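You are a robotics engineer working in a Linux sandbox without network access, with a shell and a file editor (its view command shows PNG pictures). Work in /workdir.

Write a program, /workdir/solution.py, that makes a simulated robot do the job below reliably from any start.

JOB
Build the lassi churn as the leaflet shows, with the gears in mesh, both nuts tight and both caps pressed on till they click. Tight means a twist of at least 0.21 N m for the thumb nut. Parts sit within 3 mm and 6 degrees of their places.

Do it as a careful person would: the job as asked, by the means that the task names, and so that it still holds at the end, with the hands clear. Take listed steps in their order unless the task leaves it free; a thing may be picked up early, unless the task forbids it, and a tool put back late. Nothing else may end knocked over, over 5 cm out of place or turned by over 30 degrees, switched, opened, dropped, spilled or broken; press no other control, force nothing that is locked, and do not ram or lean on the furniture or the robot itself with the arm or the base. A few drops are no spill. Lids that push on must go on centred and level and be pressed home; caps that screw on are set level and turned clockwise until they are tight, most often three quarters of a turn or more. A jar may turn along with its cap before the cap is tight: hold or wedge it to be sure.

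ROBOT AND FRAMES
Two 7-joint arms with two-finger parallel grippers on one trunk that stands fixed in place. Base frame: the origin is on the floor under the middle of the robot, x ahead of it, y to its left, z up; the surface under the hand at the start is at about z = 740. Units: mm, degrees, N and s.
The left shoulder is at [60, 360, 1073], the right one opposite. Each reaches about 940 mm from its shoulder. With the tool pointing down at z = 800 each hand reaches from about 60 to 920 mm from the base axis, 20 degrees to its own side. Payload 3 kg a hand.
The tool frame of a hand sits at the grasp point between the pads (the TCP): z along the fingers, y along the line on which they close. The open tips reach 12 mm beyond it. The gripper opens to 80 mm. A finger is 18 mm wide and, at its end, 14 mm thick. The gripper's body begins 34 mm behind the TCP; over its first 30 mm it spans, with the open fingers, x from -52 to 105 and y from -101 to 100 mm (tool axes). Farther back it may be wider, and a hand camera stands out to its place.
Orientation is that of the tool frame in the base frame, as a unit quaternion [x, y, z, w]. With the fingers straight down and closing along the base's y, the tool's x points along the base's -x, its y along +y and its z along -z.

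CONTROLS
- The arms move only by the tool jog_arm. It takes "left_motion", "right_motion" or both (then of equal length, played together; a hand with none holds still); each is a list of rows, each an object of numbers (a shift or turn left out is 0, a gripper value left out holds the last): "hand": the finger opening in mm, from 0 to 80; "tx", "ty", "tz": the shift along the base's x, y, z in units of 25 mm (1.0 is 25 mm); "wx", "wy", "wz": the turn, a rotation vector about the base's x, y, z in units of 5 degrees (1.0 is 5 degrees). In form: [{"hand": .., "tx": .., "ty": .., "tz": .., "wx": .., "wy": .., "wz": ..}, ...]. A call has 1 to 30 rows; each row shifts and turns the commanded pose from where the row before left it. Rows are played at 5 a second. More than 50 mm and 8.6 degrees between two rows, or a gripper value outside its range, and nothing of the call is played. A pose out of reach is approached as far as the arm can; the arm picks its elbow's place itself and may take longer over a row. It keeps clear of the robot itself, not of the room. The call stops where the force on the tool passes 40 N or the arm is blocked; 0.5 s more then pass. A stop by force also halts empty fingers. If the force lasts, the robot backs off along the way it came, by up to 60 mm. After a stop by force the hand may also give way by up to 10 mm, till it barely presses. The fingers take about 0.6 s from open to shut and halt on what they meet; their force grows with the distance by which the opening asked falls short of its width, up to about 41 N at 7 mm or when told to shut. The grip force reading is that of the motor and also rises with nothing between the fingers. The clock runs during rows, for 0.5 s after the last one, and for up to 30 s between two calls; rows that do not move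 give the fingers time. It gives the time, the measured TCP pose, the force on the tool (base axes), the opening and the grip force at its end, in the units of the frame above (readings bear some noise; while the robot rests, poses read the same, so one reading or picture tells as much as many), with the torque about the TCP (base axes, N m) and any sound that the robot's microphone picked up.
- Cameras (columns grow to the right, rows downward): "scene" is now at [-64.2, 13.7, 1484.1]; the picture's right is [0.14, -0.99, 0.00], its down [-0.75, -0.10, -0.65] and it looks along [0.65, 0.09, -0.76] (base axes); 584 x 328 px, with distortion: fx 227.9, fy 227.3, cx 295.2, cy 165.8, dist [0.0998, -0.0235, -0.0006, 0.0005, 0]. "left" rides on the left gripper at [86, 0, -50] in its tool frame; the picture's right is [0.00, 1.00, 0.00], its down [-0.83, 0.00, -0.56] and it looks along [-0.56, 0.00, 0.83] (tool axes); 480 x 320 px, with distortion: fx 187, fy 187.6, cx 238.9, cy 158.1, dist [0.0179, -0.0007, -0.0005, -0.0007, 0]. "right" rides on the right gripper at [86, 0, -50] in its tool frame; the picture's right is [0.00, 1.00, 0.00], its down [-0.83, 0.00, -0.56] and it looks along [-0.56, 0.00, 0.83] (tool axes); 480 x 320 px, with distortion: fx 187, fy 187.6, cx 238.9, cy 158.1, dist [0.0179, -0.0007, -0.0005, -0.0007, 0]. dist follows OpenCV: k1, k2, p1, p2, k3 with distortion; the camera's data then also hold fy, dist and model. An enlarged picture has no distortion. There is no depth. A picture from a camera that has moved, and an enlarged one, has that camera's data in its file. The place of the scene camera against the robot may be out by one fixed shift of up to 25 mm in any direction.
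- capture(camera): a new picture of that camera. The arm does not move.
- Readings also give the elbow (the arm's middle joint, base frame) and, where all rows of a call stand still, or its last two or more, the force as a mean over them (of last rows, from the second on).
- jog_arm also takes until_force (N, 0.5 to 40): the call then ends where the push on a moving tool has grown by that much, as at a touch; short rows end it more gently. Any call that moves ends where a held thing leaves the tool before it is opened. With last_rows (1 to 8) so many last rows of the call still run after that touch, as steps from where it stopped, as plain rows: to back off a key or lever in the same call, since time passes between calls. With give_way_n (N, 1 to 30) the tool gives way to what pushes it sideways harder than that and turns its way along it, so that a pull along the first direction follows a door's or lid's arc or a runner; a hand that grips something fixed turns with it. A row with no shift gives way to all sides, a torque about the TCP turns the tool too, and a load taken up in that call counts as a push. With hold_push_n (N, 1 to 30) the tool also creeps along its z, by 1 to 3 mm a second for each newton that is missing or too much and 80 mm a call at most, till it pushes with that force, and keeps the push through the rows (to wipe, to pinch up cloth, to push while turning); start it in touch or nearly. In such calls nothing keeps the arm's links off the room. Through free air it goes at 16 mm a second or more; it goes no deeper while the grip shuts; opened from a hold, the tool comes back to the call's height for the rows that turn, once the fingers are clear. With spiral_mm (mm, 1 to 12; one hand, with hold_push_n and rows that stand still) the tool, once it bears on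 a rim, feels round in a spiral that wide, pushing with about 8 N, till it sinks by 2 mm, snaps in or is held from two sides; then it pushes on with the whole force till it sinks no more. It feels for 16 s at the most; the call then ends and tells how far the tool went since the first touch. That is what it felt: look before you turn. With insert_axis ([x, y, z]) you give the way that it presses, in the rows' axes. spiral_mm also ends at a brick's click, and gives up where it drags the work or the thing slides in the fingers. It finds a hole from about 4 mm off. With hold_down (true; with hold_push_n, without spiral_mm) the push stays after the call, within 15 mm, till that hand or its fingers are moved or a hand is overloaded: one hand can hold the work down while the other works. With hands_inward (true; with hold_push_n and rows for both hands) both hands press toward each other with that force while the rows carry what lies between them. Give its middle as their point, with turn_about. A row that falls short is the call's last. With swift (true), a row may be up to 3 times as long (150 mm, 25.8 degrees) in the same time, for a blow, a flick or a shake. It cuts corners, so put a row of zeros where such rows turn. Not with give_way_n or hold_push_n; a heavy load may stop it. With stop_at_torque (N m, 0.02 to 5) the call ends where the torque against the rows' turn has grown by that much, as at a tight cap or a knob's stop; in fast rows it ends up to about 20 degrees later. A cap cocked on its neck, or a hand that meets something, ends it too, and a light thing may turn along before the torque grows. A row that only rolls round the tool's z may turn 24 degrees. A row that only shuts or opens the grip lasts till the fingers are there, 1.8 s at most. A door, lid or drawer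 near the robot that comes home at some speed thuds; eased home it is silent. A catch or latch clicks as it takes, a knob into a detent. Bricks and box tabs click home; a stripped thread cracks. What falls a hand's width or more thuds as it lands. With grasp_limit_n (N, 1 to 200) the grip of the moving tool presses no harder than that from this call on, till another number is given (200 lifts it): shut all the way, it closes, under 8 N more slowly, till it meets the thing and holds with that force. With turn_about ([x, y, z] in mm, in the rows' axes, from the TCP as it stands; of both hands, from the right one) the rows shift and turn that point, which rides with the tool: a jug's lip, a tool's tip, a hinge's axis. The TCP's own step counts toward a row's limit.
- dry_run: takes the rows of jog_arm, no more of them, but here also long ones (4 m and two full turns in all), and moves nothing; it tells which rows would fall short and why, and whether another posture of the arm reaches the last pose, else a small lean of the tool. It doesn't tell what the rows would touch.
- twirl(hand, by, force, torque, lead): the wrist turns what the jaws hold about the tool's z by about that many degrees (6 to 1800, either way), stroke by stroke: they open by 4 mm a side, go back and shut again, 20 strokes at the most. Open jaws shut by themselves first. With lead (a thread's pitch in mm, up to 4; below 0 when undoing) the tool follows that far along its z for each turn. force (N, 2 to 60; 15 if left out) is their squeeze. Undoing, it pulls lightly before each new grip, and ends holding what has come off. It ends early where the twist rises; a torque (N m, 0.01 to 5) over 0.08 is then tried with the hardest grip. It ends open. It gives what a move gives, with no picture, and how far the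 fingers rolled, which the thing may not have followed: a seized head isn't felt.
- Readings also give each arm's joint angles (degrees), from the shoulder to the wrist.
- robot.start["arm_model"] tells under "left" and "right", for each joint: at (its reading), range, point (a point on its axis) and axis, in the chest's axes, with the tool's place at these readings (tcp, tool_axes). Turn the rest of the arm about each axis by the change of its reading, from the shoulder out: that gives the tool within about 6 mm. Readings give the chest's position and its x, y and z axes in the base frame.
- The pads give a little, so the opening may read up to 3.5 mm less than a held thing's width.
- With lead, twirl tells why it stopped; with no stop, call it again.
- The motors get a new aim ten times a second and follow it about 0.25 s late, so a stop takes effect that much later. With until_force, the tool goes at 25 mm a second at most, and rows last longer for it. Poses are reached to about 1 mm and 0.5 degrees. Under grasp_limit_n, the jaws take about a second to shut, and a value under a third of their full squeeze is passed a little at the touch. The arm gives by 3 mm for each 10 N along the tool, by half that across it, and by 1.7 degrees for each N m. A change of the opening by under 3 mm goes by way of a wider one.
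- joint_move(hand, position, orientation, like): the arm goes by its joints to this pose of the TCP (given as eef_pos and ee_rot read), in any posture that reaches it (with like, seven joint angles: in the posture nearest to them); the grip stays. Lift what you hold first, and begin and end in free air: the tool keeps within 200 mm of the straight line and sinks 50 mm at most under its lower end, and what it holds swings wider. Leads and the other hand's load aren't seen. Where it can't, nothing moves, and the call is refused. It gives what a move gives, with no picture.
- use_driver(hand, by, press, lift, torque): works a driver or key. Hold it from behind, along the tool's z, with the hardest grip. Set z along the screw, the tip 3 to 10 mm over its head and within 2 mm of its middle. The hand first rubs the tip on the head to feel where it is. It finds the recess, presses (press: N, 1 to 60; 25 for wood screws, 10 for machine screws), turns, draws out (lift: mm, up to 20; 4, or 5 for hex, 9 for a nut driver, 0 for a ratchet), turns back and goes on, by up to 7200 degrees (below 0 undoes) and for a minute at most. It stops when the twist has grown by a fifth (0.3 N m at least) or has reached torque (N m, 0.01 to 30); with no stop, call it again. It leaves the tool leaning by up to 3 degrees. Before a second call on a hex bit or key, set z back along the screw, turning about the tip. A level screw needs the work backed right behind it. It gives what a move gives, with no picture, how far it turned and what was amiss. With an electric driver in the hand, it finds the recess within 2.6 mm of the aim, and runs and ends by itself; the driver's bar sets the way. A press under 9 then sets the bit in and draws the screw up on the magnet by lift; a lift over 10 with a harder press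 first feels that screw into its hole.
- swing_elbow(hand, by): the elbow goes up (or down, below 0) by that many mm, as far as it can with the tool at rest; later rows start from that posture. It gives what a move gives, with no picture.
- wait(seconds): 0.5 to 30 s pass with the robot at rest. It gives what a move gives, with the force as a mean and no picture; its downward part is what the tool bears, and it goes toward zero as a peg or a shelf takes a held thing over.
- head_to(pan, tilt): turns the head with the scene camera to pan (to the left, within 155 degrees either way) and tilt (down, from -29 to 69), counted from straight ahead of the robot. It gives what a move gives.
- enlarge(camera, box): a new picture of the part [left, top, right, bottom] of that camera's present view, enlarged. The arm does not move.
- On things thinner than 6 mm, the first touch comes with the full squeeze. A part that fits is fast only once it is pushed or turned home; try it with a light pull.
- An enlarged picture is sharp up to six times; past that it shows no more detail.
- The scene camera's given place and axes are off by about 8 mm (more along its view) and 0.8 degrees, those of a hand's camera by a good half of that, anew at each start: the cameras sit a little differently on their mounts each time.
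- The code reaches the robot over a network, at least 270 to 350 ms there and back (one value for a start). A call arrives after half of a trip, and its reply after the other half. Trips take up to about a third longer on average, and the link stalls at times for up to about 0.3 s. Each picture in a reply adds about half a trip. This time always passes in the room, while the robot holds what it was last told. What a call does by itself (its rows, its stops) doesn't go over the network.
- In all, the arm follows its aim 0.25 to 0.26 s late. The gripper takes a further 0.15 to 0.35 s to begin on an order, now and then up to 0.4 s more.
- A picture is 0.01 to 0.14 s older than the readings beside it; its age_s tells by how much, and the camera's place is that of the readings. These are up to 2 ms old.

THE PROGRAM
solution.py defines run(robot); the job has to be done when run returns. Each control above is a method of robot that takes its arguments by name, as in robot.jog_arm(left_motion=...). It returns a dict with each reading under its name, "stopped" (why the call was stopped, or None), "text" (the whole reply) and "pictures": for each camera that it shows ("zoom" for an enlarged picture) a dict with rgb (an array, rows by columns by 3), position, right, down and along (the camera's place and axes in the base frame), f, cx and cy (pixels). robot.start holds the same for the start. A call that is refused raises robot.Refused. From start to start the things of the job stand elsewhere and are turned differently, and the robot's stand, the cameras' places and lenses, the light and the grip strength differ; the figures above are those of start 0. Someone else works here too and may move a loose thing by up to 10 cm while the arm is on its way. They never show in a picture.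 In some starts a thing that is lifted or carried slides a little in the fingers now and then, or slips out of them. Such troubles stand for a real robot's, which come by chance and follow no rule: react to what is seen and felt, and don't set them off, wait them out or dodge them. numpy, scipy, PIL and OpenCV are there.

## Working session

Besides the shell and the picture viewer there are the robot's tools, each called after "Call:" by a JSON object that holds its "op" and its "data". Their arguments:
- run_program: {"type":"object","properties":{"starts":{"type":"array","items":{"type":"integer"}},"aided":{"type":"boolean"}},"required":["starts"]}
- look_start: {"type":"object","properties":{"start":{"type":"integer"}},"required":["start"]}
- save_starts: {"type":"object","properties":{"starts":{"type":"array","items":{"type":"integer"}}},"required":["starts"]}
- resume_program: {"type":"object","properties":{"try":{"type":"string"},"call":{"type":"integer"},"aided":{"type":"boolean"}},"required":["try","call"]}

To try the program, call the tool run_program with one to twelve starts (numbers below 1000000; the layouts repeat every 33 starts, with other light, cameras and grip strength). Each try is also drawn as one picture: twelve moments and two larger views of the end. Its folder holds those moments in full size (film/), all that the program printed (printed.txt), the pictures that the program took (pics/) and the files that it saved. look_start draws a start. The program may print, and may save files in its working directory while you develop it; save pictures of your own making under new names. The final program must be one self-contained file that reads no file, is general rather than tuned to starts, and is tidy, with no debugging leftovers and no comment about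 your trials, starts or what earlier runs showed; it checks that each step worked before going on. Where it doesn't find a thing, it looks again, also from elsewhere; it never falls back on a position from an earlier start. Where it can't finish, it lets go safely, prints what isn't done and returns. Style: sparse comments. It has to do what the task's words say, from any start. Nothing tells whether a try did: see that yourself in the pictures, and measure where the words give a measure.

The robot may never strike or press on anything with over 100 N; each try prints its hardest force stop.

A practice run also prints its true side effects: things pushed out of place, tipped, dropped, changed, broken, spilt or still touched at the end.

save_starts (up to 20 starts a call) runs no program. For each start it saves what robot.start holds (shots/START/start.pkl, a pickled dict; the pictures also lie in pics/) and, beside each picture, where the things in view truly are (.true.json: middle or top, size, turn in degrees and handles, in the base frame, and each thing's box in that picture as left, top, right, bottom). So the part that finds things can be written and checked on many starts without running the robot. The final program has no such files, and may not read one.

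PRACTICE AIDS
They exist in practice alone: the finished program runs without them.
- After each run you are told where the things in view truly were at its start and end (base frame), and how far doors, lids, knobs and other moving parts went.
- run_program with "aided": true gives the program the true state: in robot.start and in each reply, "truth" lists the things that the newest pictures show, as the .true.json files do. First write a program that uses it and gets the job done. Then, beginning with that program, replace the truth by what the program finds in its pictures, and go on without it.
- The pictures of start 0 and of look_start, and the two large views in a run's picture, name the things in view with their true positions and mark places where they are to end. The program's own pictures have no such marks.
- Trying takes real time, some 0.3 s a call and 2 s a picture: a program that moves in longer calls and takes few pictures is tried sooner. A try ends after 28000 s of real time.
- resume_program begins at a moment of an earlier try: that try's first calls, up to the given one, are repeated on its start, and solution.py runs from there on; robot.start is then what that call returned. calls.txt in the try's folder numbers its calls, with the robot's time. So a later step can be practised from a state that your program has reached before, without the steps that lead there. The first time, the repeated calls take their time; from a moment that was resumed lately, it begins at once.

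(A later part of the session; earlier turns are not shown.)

```bash
cd /workdir && cat src/e_arm.py; cat dev/e8.py; cat tools/build.py
```

```text
# ---------------------------------------------------------------- arms

DOWN = np.diag([-1.0, 1.0, -1.0])
PALM, UPPER_ARM, FOREARM, FOLDED, REACH = 34.0, 327.0, 393.0, 235.0, 713.0
FOREARM_BALLS = grid((-0.1, 0, 0.15, 0.3, 0.45, 0.6), (0, 38, 76))


def tool_at(position, yaw, lean=0.0):
    return pose(position, turn((0, 0, yaw)) @ turn((0, -lean, 0)) @ DOWN)


@lru_cache(None)
def hand_boxes(gap):
    """One half of the hand: pad, finger, body, its thick middle, plug, camera and wrist."""
    return np.array([[(-9.5, gap, -7), (9.5, gap + 15, 12)], [(-11, gap + 6, -PALM), (11, gap + 27, -7)],
                     [(-20, 0, -100), (20, 103, -PALM)], [(-32, 0, -100), (32, 75, -PALM)],
                     [(-53, 0, -80), (0, 17, -43)], [(0, 0, -100), (112, 15, -46)], [(-50, 0, -260), (50, 92, -100)]])


def clearance(tool, opening, cloud):
    """The least distance from the hand to a cloud of points; below zero where they overlap."""
    local = carry(inverse(tool), cloud)
    local[:, 1] = abs(local[:, 1])
    local = local[(abs(local[:, 0] - 30) < 110) & (local[:, 1] < 130) & (local[:, 2] < 40)]
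    boxes = hand_boxes(round(opening) / 2)
    outside = np.maximum(boxes[:, :1] - local, local - boxes[:, 1:])
    return (length(np.maximum(outside, 0)) + np.minimum(outside.max(-1), 0)).min(initial=30)


def tip_depth(lean):
    """How far the fingertips reach below the tool's origin."""
    return 12 * np.cos(np.radians(lean)) + 8 * abs(np.sin(np.radians(lean)))


def hand_bottom(tool):
    return carry(tool, [(112, 0, -46), (-53, 0, -43), (-32, 0, -PALM)])[:, 2].min()


class Arm:
    def __init__(self, robot, side):
        self.robot, self.side = robot, side
        self.sign = 1 if side == "left" else -1
        self.shoulder = np.add(robot.start["chest position"], robot.start["arm_model"][side]["point"][1])
        self.rest = tool_at(self.shoulder + [270, 200 * self.sign, 10], 20 * self.sign)
        self.mount, self.pad_views = MOUNT, []
        self.load, self.held, self.width = None, None, 0.0
        self.read(robot.start)
        self.aim = self.pose

    def read(self, reply):
        self.stop, self.heard = reply.get("stopped") or "", reply.get("heard") or ""
        self.pose = pose(reply[self.side + "_eef_pos"], Rotation.from_quat(reply[self.side + "_ee_rot"]).as_matrix())
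        self.force = np.array(reply[self.side + "_ft_force"])
        self.opening = reply[self.side + "_opening"]
        self.joints = np.array(reply[self.side + "_joint angles"])

    def resting(self):
        return length((self.aim - self.rest)[:3, 3]) < 30

    def split(self, T):
        """Position, tilt and yaw, the yaw counted the way round that the wrist can turn."""
        tilt = swing(-UP, T[:3, 2])
        middle = bearing(T[:3, 3] - self.shoulder) - 45 * self.sign
        return np.r_[T[:3, 3], turn_of(tilt)[:2], middle + wrap(yaw_of(tilt.T @ T[:3, :3] @ DOWN) - middle)]

    def twist(self, T):
        return self.split(T)[5] - bearing(T[:3, 3] - self.shoulder) + 45 * self.sign

    def wrist(self, T):
        """The way from the shoulder to the wrist joint."""
        flange = T[:3, 3] - 207 * T[:3, 2] - self.shoulder
        return flange - 88 * unit(flange - T[:3, 2] * (flange @ T[:3, 2]))

    def stretch(self, T):
        return length(self.wrist(T))

    def forearm_clearance(self, T, cloud):
        wrist = self.wrist(T)
        ahead, left = unit(wrist), heading(bearing(wrist) + 90)
        along = (wrist @ wrist + UPPER_ARM ** 2 - FOREARM ** 2) / (2 * length(wrist))
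        elbow = along * ahead + np.sqrt(max(UPPER_ARM ** 2 - along ** 2, 0)) * unit(UP - ahead * ahead[2])
        share, inward = FOREARM_BALLS.T[..., None]
        balls = self.shoulder + wrist + share * (elbow - wrist) - inward * (1 - share) * self.sign * left
        cloud = cloud[cloud[:, 2] > balls[:, 2].min() - 100]
        return length(cloud - balls[:, None]).min(initial=100) - 66

    def strain(self, T):
        """Zero for an easy pose, growing toward the limits of reach and wrist, and infinite past them."""
        stretch, twist = self.stretch(T), abs(self.twist(T))
        if not FOLDED < stretch < REACH or twist > 156:
            return np.inf
        backward = T[:3, 2] @ heading(bearing(self.shoulder - T[:3, 3]))
        return (max(stretch - 660, 290 - stretch, 0) / 5 + 3 * max(stretch - 705, 0) + (twist / 60) ** 2
                + 150 * max(backward - stretch / 900, 0))

    def within_reach(self, T):
        for _ in range(150):
            if FOLDED <= self.stretch(T) <= REACH:
                break
            T = shifted(T, np.sign(self.stretch(T) - FOLDED) * 3 * heading(bearing(self.shoulder - T[:3, 3])))
        return T

    def path(self, *goals, speed=200.0, count=None):
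        """Poses a row apart that lead through the goals, easing in and out of each leg."""
        poses, start = [], self.split(self.aim)
        start[5] += 360 * round((self.sign * (self.joints[6] + 45) - self.twist(self.aim)) / 360)
        for goal in goals:
            leg = self.split(goal) - start
            rows = max(5 * length(leg[:3]) / speed, length(leg[3:]) / 7.5, 1e-3)
            if count or speed > 60 and rows > 1:
                pace = np.r_[0.5, np.ones(count - 2 if count else int(np.ceil(rows - 0.9))), 0.4]
            else:
                pace = np.ones(int(np.ceil(rows)))
            for x in start + np.cumsum(pace)[:, None] / pace.sum() * leg:
                poses.append(pose(x[:3], turn((*x[3:5], 0)) @ turn((0, 0, x[5])) @ DOWN))
            start = start + leg
        return poses

    def rows(self, poses, opening=None):
        rows = []
        for a, b in zip([self.aim] + poses, poses):
            steps = np.r_[(b - a)[:3, 3] / 25, turn_of(b[:3, :3] @ a[:3, :3].T) / 5]
            rows.append(dict(zip(("tx", "ty", "tz", "wx", "wy", "wz"), steps.tolist())))
            if opening is not None:
                rows[-1]["hand"] = float(np.clip(opening, 0, 80))
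        return {self.side + "_motion": rows}

    def follow(self, poses, opening=None, **options):
        """Plays the poses; true if nothing stopped the hand."""
        for first in range(0, len(poses), 30):
            leg = poses[first:first + 30]
            self.read(self.robot.jog_arm(**self.rows(leg, opening), **options))
            stopped = self.stop or length((leg[-1] - self.pose)[:3, 3]) > 15
            if "on the row's line" in self.stop:
                way = np.concatenate([np.linspace(a, b, 30) for a, b in zip([self.aim] + leg, leg)])
                reached = way[length((way - self.pose)[:, :3, 3]).argmin()]
                self.aim = pose(reached[:3, 3], turn_of(reached))
            else:
                if stopped: note('   stop:', self.stop, 'short', (leg[-1] - self.pose)[:3, 3], 'F', self.force, self.joints)  #D
                self.aim = self.pose if stopped else leg[-1]
            self.mind_load()
            if stopped:
                return False
        return True

    def mind_load(self):
        part = self.load
        if part:
            part.pose = self.aim @ self.held
            if self.opening < 0.55 * self.width:
                self.load = part.pose = None
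                raise Slip(f"the {part.kind} slipped out of the fingers")

    def move(self, *goals, speed=200.0, opening=None, **options):
        return self.follow(self.path(*goals, speed=speed), opening, **options)

    def grip(self, opening, **options):
        self.follow([self.aim], opening, **options)

    def work(self, control, **options):
        self.read(getattr(self.robot, control)(hand=self.side, **options))
        self.aim = self.pose

    def winding(self):
        return max(abs(self.joints[2]), abs(self.joints[4]) - 2 * lean_of(self.aim))

    def unwind(self):
        """Brings the elbow back over the line from shoulder to hand."""
        like = self.joints * [0, 1, 0, 1, 0, 1, 0]
        like[0] = -self.sign * bearing(self.wrist(self.aim))
        like[6] = self.sign * self.twist(self.aim) - 45
        note('unwind', self.side, self.joints)  #D
        with suppress(self.robot.Refused):
            self.work("joint_move", position=self.aim[:3, 3].tolist(), like=like.tolist(),
                      orientation=Rotation.from_matrix(self.aim[:3, :3]).as_quat().tolist())
        note('unwound', self.joints)  #D

    def picture(self, box):
        reply = self.robot.enlarge(camera=self.side, box=[int(edge) for edge in box])
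        view = View(reply["pictures"]["zoom"], self.mount, self.opening)
        log_view(self, view, reply)  #D
        if length(self.force[:2]) < 3:
            error = inverse(self.aim) @ view.tool
            self.aim = self.aim @ pose(0.4 * error[:3, 3], 0.4 * turn_of(error))
        return view

    def look(self, points, margin):
        """An enlarged picture of the points with a margin in mm around them."""
        local = carry(inverse(self.aim @ self.mount), np.reshape(points, (-1, 3)))
        local = (local[:, None] + margin * np.r_[np.eye(3), -np.eye(3)]).reshape(-1, 3)
        size = np.array([480, 320])
        pixels = np.clip(187.3 * local[:, :2] / np.maximum(local[:, 2:], 5) + [239, 158], 0, size)
        half = size * max((np.ptp(pixels, axis=0) / size).max(), 1 / 6) / 2
        middle = np.clip((pixels.min(0) + pixels.max(0)) / 2, half, size - half)
        return self.picture(np.r_[middle - half, middle + half])


def move_both(arms, goals, opening=None):
    count = max(len(arm.path(goal)) for arm, goal in zip(arms, goals)) + 1
    paths = [arm.path(goal, count=count) for arm, goal in zip(arms, goals)]
    for first in range(0, count, 30):
        left, right = (arm.rows(poses[first:first + 30], opening) for arm, poses in zip(arms, paths))
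        reply = arms[0].robot.jog_arm(**left, **right)
        for arm, poses in zip(arms, paths):
            arm.read(reply)
            arm.aim = arm.pose if reply["stopped"] else poses[:first + 30][-1]
        if reply["stopped"]:
            raise Trouble("the arms were stopped: " + reply["stopped"])
_pick = Churn.pick
def _drop_pick(self, arm, part, hold):
    _pick(self, arm, part, hold)
    if part in self.todrop:
        self.todrop.remove(part); rng = self.rng
        tall = part.height > 100
        h, lean = rng.uniform(10, 170 if tall else 110), rng.uniform(1, 5) if tall else rng.uniform(25, 50)
        a = rng.uniform(0, 360) if tall else 90
        goal = arm.within_reach(shifted(arm.aim, h * UP + (0, -40 * (part.at()[1] > self.brink - 130), 0)) @ pose(rotation=lean * heading(a)))
        arm.move(shifted(arm.aim, h * UP), goal if tall else self.above(arm, goal))
        arm.load = part.pose = None
        arm.grip(80); arm.grip(80)
        note('DROP', part.kind, part.home[:3, 3], round(h), round(lean))
        raise Slip('test drop ' + part.kind)
Churn.pick = _drop_pick
def _build(self):
    self.prepare()
    self.rng = rng = np.random.default_rng(int(abs(self.base.at()[0] * 1000 + self.base.at()[1])))
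    kinds = ['shaft', 'pillar'] + list(rng.permutation(['wheel', 'nut', 'bush', 'pinion', 'blue cap', 'red cap', 'collar', 'spacer'])[:5])
    Churn.todrop = [self.part(k) for k in kinds]
    needs = {k: ['shaft'] for k in ('wheel', 'spacer', 'lid')}
    needs.update({'bridge': ['pillar'], 'nut': ['bridge'], 'collar': ['bridge'], 'bush': ['bridge', 'shaft'], 'pinion': ['bush'], 'blue cap': ['bush'], 'red cap': ['bridge']})
    for i, part in enumerate(self.parts):
        if i in (0, 5, 11, 15) or part.kind in ('wheel', 'nut', 'collar', 'spacer', 'pinion', 'blue cap', 'red cap') and part.kind not in kinds: continue
        if not all(self.part(k).fitted for k in needs.get(part.kind, ())): note('SKIP', part.kind); continue
        try: self.persist(self.fit, part); note('DONE', part.kind)
        except Trouble as e:
            note('LOST', part.kind, e)
            with suppress(Trouble): self.withdraw(True)
            part.pose = None; self.parts[i].lost = True
        if part.kind == "bridge" and part.fitted and abs(wrap(yaw_of(part.pose) - yaw_of(self.base.pose))) > 90:
            self.base.pose = self.base.pose @ upright((0, 0, 0), 180)
Churn.build = _build
_loose = Churn.loose
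Churn.loose = lambda self: [p for p in _loose(self) if not getattr(p, 'lost', 0)]
"""build.py [final | dev [rundir call]] [+extra.py]"""
import sys,glob,pickle,zlib,base64
args=[a for a in sys.argv[1:] if a[0]!='+']; extra=[a[1:] for a in sys.argv[1:] if a[0]=='+']
src=''.join(open(f).read() for f in sorted(glob.glob('/workdir/src/*.py')))
if args[:1]==['final']: src=''.join(l for l in src.splitlines(True) if not l.rstrip().endswith('#D'))
else:
    res=''
    if len(args)>2:
        cp=[c for c in pickle.load(open(args[1]+'/log.pkl','rb'))['cps'] if c[0]==int(args[2])][-1]
        res=base64.b64encode(zlib.compress(pickle.dumps(cp))).decode()
    src+=''.join('\n'+open(f).read() for f in extra)+open('/workdir/dev/debug.py').read()+f'_RESUME={res!r}\n'
compile(src,'solution.py','exec'); open('/workdir/solution.py','w').write(src); print(src.count('\n'),'lines')
```

```bash
cd /workdir && tools/n runs/022_start7 114 45 2>/dev/null | cut -c1-220 || true; echo; grep -n "" runs/022_start4/notes.txt | sed -n '/\[113 /,/\[132 /p' | cut -c1-200
```

```text
100:[113 216s]   fit31 make_out  [665.6 422.1 739.8] -138.8 tilt 0.1 d [-34.4  -5.9  -0.2] 0.2
101:[113 216s]   fit32 make_out  [781.8 433.5 747.8] 94.1 tilt 91.0 d [81.8 84.9 -1.4] 0.51
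102:[113 216s]   fit33 make_out  [588.7 411.9 770.3] 97.6 tilt 99.9 d [-111.3  -94.1   -2.1] 0.21
103:[113 216s]   fit34 make_out  [779.7 437.  769.9] 94.3 tilt 100.2 d [79.7 87.  -2.5] 0.32
104:[113 216s]   fit35 make_out  [598.  423.1 745.7] 93.7 tilt 90.1 d [-102.   -84.3   -3.5] 0.25
105:[113 216s] made out shaft [702.5 427.9 739.7] 91 [(0, 0.2), (91, 0.51), (100, 0.21), (100, 0.32), (90, 0.25)]
106:[113 216s] grasp shaft left [669.  425.5 755.2   1.7 -23.9   4.1] 8.6 30.6 167  105.2
107:. [114 233s]    at left [669.  425.5 959.    1.7 -23.9   4.1] joints [ 10.3  12.6 -15.3 129.6  13.8  14.6 -12.2]
108:[115 233s]   fit36 sight shaft [781.1 433.  748.1] 94.1 tilt 91.0 d [-0.7 -0.5 -0. ] 0.7
109:[115 233s] grasp shaft left [668.3 425.  755.2   1.7 -23.9   4.1] 8.6 30.6 167  105.4
110:. [116 244s]    at left [668.3 425.  790.2   1.7 -23.9   4.1] joints [ -5.4  35.5   3.3 125.1  25.2  -5.  -24.3]
111:[117 244s]   fit37 sight shaft [780.8 433.  748.1] 93.9 tilt 91.0 d [-0.3  0.   0. ] 0.79
112:[119 248s] gripped shaft 7.3 [-0.7 -1.1 -0.3]
113:[120 248s]   fit38 inspect shaft [782.1 433.  748.1] 94.1 tilt 91.2 d [ 1.8  0.5 -0.7] 0.75
114:[120 248s] held shaft [-1.  -0.1  2.1] [ 0.  -0.4 -0.3] 0.75 7.3
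115:. [121 250s]    vantage 1.8 [-45.  90.]
116:. [123 259s]    at left [ 527.9  208.  1043.7    2.2  -67.3 -178.4] joints [  18.5  -16.6    0.9  150.5 -133.8   27.1  -34.3]
117:[124 259s]   fit39 sight_mark socket [584.4 118.2 785. ] 0.0 tilt 0.0 d [ 1.  -0.3 -0. ] 0.95
118:[125 259s]   fit40 inspect shaft [537.4 208.4 928.3] -88.5 tilt 0.2 d [-0.2  0.4 -0.8] 0.79 ([538.0, 208.0, 1008.0], [929.0, 1088.0], 35.0, 0)
119:[125 259s] held shaft [-0.6 -0.   0.4] [ 0.  -0.1  0.2] 0.79 7.3
120:[127 264s]   fit41 inspect shaft [584.3 118.2 806.2] -88.6 tilt 0.3 d [0.1 0.1 0.1] 0.72 ([585.0, 118.0, 886.0], [807.0, 966.0], 35.0, 0)
121:[127 264s] held shaft [ 0.1  0.  -0.1] [-0.   0.   0.1] 0.72 7.3
122:[128 269s] lowered shaft 40 [ 0.9 -0.2 -2.9] [ 0.2 -0.1 -1.1] False
123:[129 272s] lowered shaft 26 [ 1.3 -0.1 -0.2] [ 0.1 -0.4  1.1] True
124:[132 275s]   fit42 sight_shaft shaft [583.  118.9 925. ] 35.3 tilt 0.5 d [-1.5  0.6 -0. ] 0.79 ([584.0, 119.0, 845.0], [766.0, 925.0], 35.0, 0)
```

```bash
cd /workdir && cat tools/n; cat src/b_shapes.py; sed -n 262,270p src/f_bench.py
```

```text
#!/bin/bash
# n run [from-call] [lines]
grep -v '^\. ' /workdir/runs/$1/notes.txt | awk -v f=${2:-0} '{c=substr($1,2)+0} /^\[/{on=(c>=f)} on' | grep -v '^  ' | head -${3:-200} | sed 's/  */ /g; s/\.0,/,/g; s/\.0\]/]/g' | cut -c1-170
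# ---------------------------------------------------------------- shapes

class Shape:
    """Edge samples (point, tangent, the two face normals, weight as a crease) and convex solids."""

    def __init__(self, edges=(), solids=()):
        self.edges = np.array(edges, float).reshape(-1, 13)
        self.solids = list(solids)

    def __add__(self, other):
        return Shape(np.r_[self.edges, other.edges], self.solids + other.solids)

    def placed(self, T):
        edges = self.edges.copy()
        edges[:, :12] = (edges[:, :12].reshape(-1, 3) @ T[:3, :3].T).reshape(-1, 12)
        edges[:, :3] += T[:3, 3]
        back = np.linalg.inv(T)
        return Shape(edges, [planes @ back for planes in self.solids])

    def repeated(self, count, start=0.0):
        copies = (self.placed(upright((0, 0, 0), start + 360 * k / count)) for k in range(count))
        return sum(copies, Shape())

    def blank(self):
        return Shape((), self.solids)

    @cached_property
    def cloud(self):
        points = self.edges[:, :3]
        return points[np.unique(np.round(points / [4, 4, 1]), axis=0, return_index=True)[1]]

    def above(self, height):
        return Shape(self.edges[self.edges[:, 2] > height], self.solids)

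    def hides(self, eye, points):
        hidden = np.zeros(len(points), bool)
        for planes in self.solids:
            near = planes[:, :3] @ eye + planes[:, 3]
            slope = (points - eye) @ planes[:, :3].T + 1e-9
            cut = -near / slope
            enters = np.where(slope < 0, cut, 0).max(1, initial=0)
            leaves = np.where(slope > 0, cut, 1).min(1, initial=1)
            hidden |= enters < leaves
        return hidden

    def outline(self, eye, cover=None):
        """Points, tangents and weights of the edges that show from the eye."""
        sight = eye - self.edges[:, :3]
        first = (self.edges[:, 6:9] * sight).sum(1) > 0
        second = (self.edges[:, 9:12] * sight).sum(1) > 0
        weight = np.where(first != second, 1.0, first * self.edges[:, 12])
        edges, weight = self.edges[weight > 0], weight[weight > 0]
        shown = ~self.hides(eye, edges[:, :3])
        if cover is not None:
            shown &= ~cover.hides(eye, edges[:, :3])
        return edges[shown, :3], edges[shown, 3:6], weight[shown]


def solid(corners, low, high, inset=0.15):
    corners = np.asarray(corners, float)
    side = unit(np.roll(corners, -1, 0) - corners)
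    normals = np.c_[side[:, 1], -side[:, 0]]
    walls = np.c_[normals, np.zeros(len(corners)), inset - (normals * corners).sum(1)]
    return Shape((), [np.r_[walls, [[0, 0, 1, inset - high], [0, 0, -1, inset + low]]]])


def rectangle(x0, x1, y0, y1):
    return [(x0, y0), (x1, y0), (x1, y1), (x0, y1)]


def line(a, b, first, second, crease, spacing):
    a, b = np.array(a, float), np.array(b, float)
    count = max(1, round(length(b - a) / spacing))
    return [np.r_[a + (b - a) * (k + 0.5) / count, unit(b - a), first, second, crease] for k in range(count)]


def prism(corners, low, high, spacing=2.0, crease=0.4):
    corners = np.asarray(corners, float)
    body = solid(corners, low, high)
    normals = body.solids[0][:len(corners), :3]
    edges = []
    for k, (a, b) in enumerate(zip(corners, np.roll(corners, -1, 0))):
        edges += line([*a, low], [*b, low], normals[k], -UP, crease, spacing)
        edges += line([*a, high], [*b, high], normals[k], UP, crease, spacing)
        edges += line([*a, low], [*a, high], normals[k], normals[k - 1], crease, spacing)
    return Shape(edges) + body


def lathe(profile, count=40, spacing=2.0, crease=0.4):
    """The edges of a turned surface; the profile (radius, height) runs up the outside, then inward."""
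    profile = np.array(profile, float)
    slope = unit(np.diff(profile, axis=0))
    edges = []

    def normal(k, angle):
        return heading(angle) * slope[k, 1] - UP * slope[k, 0]

    for angle in np.arange(count) * 360 / count:
        points = profile[:, :1] * heading(angle) + profile[:, 1:] * UP
        for k in range(len(slope)):
            if k:
                edges.append(np.r_[points[k], heading(angle + 90), normal(k - 1, angle), normal(k, angle), crease])
            if profile[k + 1, 1] - profile[k, 1] > 2.5:
                sides = normal(k, angle - 180 / count), normal(k, angle + 180 / count)
                edges += line(points[k], points[k + 1], *sides, 0, spacing)
    return Shape(edges)


def drum(radius, low, high, bevel=0.6, **style):
    body = solid(circle(radius, 20), low, high, 0.15 + bevel / 2)
    if not bevel:
        return lathe([(0, low), (radius, low), (radius, high), (0, high)], **style) + body
    inner = radius - bevel
    return lathe([(0, low), (inner, low), (radius, low + bevel), (radius, high - bevel), (inner, high), (0, high)],
                 **{"crease": 0.2, **style}) + body


def contour(corners, z, spacing=1.5, crease=0.6):
    """An outline on a face that looks up, such as the mouth of a bore."""
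    edges = []
    for a, b in zip(corners, np.roll(corners, -1, 0)):
        edges += line([*a, z], [*b, z], UP, UP, crease, spacing)
    return Shape(edges)


def hexagon(across_flats):
    return circle(across_flats / np.sqrt(3), 6, 30)


def mouth(radius, z, crease=0.6):
    return contour(circle(radius * 1.008, 24), z, 10, crease)


def underside(shape):
    return shape.placed(pose(rotation=(180, 0, 0)))


def bore(radius, height, crease=0.6):
    return mouth(radius, height, crease) + underside(mouth(radius, 0, crease))


def keyway(height):
    return contour(hexagon(11.5), height) + underside(contour(hexagon(11.5), 0))


def tooth(root, waist, tip):
    return prism([(root, -2), (waist, -2.1), (tip, -0.7), (tip, 0.7), (waist, 2.1), (root, 2)], 0, 9.4, 3)


def open_pads():
    strokes = [((8.8, 1.5, 9.66), (8.8, 8, 9.66)), ((8.8, 9.55, -5), (8.8, 9.55, 8)),
               ((8.8, 14.43, -4), (8.8, 14.43, 8)), ((7, 8.1, -6), (-7, 8.1, -6)),
               ((-7.76, 1, -6), (-7.76, 7.5, -6)), ((8.8, 10, -5.88), (8.8, 13.5, -5.88)),
               ((-5, -0.14, -6), (-7.7, -0.14, -6))]
    pad = Shape([edge for a, b in strokes for edge in line(a, b, (1, 0, -1), (1, 0, -1), 1, 0.7)])
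    pad = pad.placed(pose((0, 40, 0)))
    return pad + pad.placed(np.diag([1.0, -1, 1, 1]))


@lru_cache(None)
def fingers(opening):
    tip = solid(rectangle(-9.6, 9.6, -0.6, 16), -8, 12.8)
    shank = solid(rectangle(-11, 11, 8, 27), -36, -6)
    return (tip + shank).placed(pose((0, opening / 2, 0))).repeated(2)


BOARD, ROD_SPAN, ROD_TOP, AXLE_SPAN, HANDLE_SPAN = 22.0, 110.0, 162.0, 51.0, 24.4
ROD = drum(4, BOARD, ROD_TOP, 1.0, count=20, spacing=6)
RING = lathe([(55.65, BOARD), (55.65, 27.6), (52.73, 27.6), (50.7, 24.5)], 90, 9, 0.8)
HOLDER = drum(25, -4, 17.5, 0, count=48, spacing=4, crease=0.2)
FLANGE = contour(circle(7.8, 48), 22, 10, 1.0) + solid(circle(4.8, 12), 22, 149)
SHAFT_TIP = lathe([(3, 149), (3, 157.3), (1.6, 159), (0, 159)], 24, 1.0) + solid(circle(3, 12), 149, 158)
SHAFT_BAR = prism(hexagon(8), 22, 149, 3.0, 0.6) + SHAFT_TIP
POT_WALL = solid(rectangle(48.1, 49, -9.9, 9.9), 0, 87.8).repeated(16)
CAP = (lathe([(0, 0), (8.95, 0), (8.95, 11.8), (0, 14.5)], crease=0.3) + solid(circle(8.8, 20), 0, 11)
       + underside(mouth(3.5, 0, 1.0)))
SOCKET = mouth(9, 23, 1.0) + mouth(6, 23, 1.0) + POT_WALL
AXLE = drum(5, 14, 41, count=20) + drum(3, 41, 50, 1.2, count=24)
HANDLE = (lathe([(4.9, 9.6), (4.9, 22), (8.9, 27.2), (8.9, 49.5), (5.8, 53.8), (0, 53.8)], crease=0.2)
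          + solid(circle(4.7, 12), 9.6, 27) + solid(circle(8.6, 20), 27, 50))
SHAPES = {
    "base": prism(rectangle(-134.8, 134.8, -67.3, 67.3), 0, 19.5, 6, 0.1) + RING + ROD.placed(pose((ROD_SPAN, 0, 0))).repeated(2),
    "pot": lathe([(50, 6), (50, 88), (48, 88), (48, 6)], 90, 8, 1.0) + POT_WALL,
    "shaft": (drum(3, 0, 19, count=16) + drum(7.8, 19, 22, 0, count=48, crease=1.0)
              + drum(4.3, 22, 149, 0, count=16, spacing=4, crease=0) + SHAFT_TIP),
    "wheel": drum(11, 0, 18, 0) + keyway(18) + prism(rectangle(9, 33.8, -1.8, 1.8), 0.4, 8.6).repeated(6),
    "spacer": drum(10, 0, 12) + bore(6.1, 12, 0.3),
    "lid": drum(54, 0, 9, 0, count=90, crease=0.8) + drum(15, 9, 22) + mouth(7.2, 22, 0.2),
    "pillar": drum(14, 0, 112, spacing=4) + bore(6, 112, 0.3),
    "bridge": (prism(rectangle(-128, 128, -18, 18), 0, 14, 4) + mouth(9, 14, 1.0)
               + mouth(4.8, 14, 1.0).placed(pose((ROD_SPAN, 0, 0))).repeated(2) + AXLE.placed(pose((AXLE_SPAN, 0, 0)))),
    "nut": drum(14, 4, 15) + drum(9, 0, 4) + bore(5.1, 15),
    "bush": drum(11.5, 11, 19) + drum(8.5, 0, 11) + bore(6, 19, 0.3),
    "collar": drum(12, 0, 8) + bore(6, 8, 0.3),
    "pinion": drum(11.15, 0, 19.9, 0) + keyway(19.9) + tooth(10, 14.2, 17.5).repeated(10),
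    "crank": (drum(32.3, 0, 9.6, 0, count=24) + drum(11, 9.6, 19.8, 0) + mouth(6.6, 19.8)
              + tooth(31.5, 35.5, 38.5).repeated(24, 7.5) + HANDLE.placed(pose((HANDLE_SPAN, 0, 0)))),
    "blue cap": CAP,
    "red cap": CAP,
}


class Mark:
    """The top of a pin or the mouth of a hollow, at a height in its owner's shape and at a level in the churn."""

    def __init__(self, owner, shape, height, level):
        self.owner, self.shape, self.level = owner, shape.placed(pose(-height * UP)), level


MARKS = {
    "ring": Mark("base", RING, 27.6, 27.6),
    "socket": Mark("pot", SOCKET, 23, 45),
    "rim": Mark("pot", SHAPES["pot"].above(80), 88, 110),
    "shaft": Mark("shaft", SHAFT_BAR.above(120), 159, 185),
    "rod": Mark("base", ROD.above(140), ROD_TOP, ROD_TOP),
    "hole": Mark("bridge", mouth(9, 14, 1.0), 14, 148),
    "axle": Mark("bridge", AXLE.above(25), 50, 184),
}
PINS = {0: "shaft", AXLE_SPAN: "axle", ROD_SPAN: "rod"}


    def identify(self, part, spot):
        """Looks at a spot from three sides; true if the part lies there, whichever way up."""
        arm = min(self.arms, key=lambda arm: abs(length((spot - arm.shoulder)[:2]) - 560) + 80 * arm.resting())
        extent = np.r_[np.c_[circle(part.span / 2, 8), np.zeros(8)], [UP * part.height * (part is not self.shaft)]]
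        views = []
        for twist in (-55, 0, 55):
            yaw = bearing(spot - arm.shoulder) + twist
            self.travel(arm, arm.within_reach(self.aloft(arm, tool_at(spot - 60 * heading(yaw), yaw))), 80)
            views.append(arm.look(spot + extent, 18))
```

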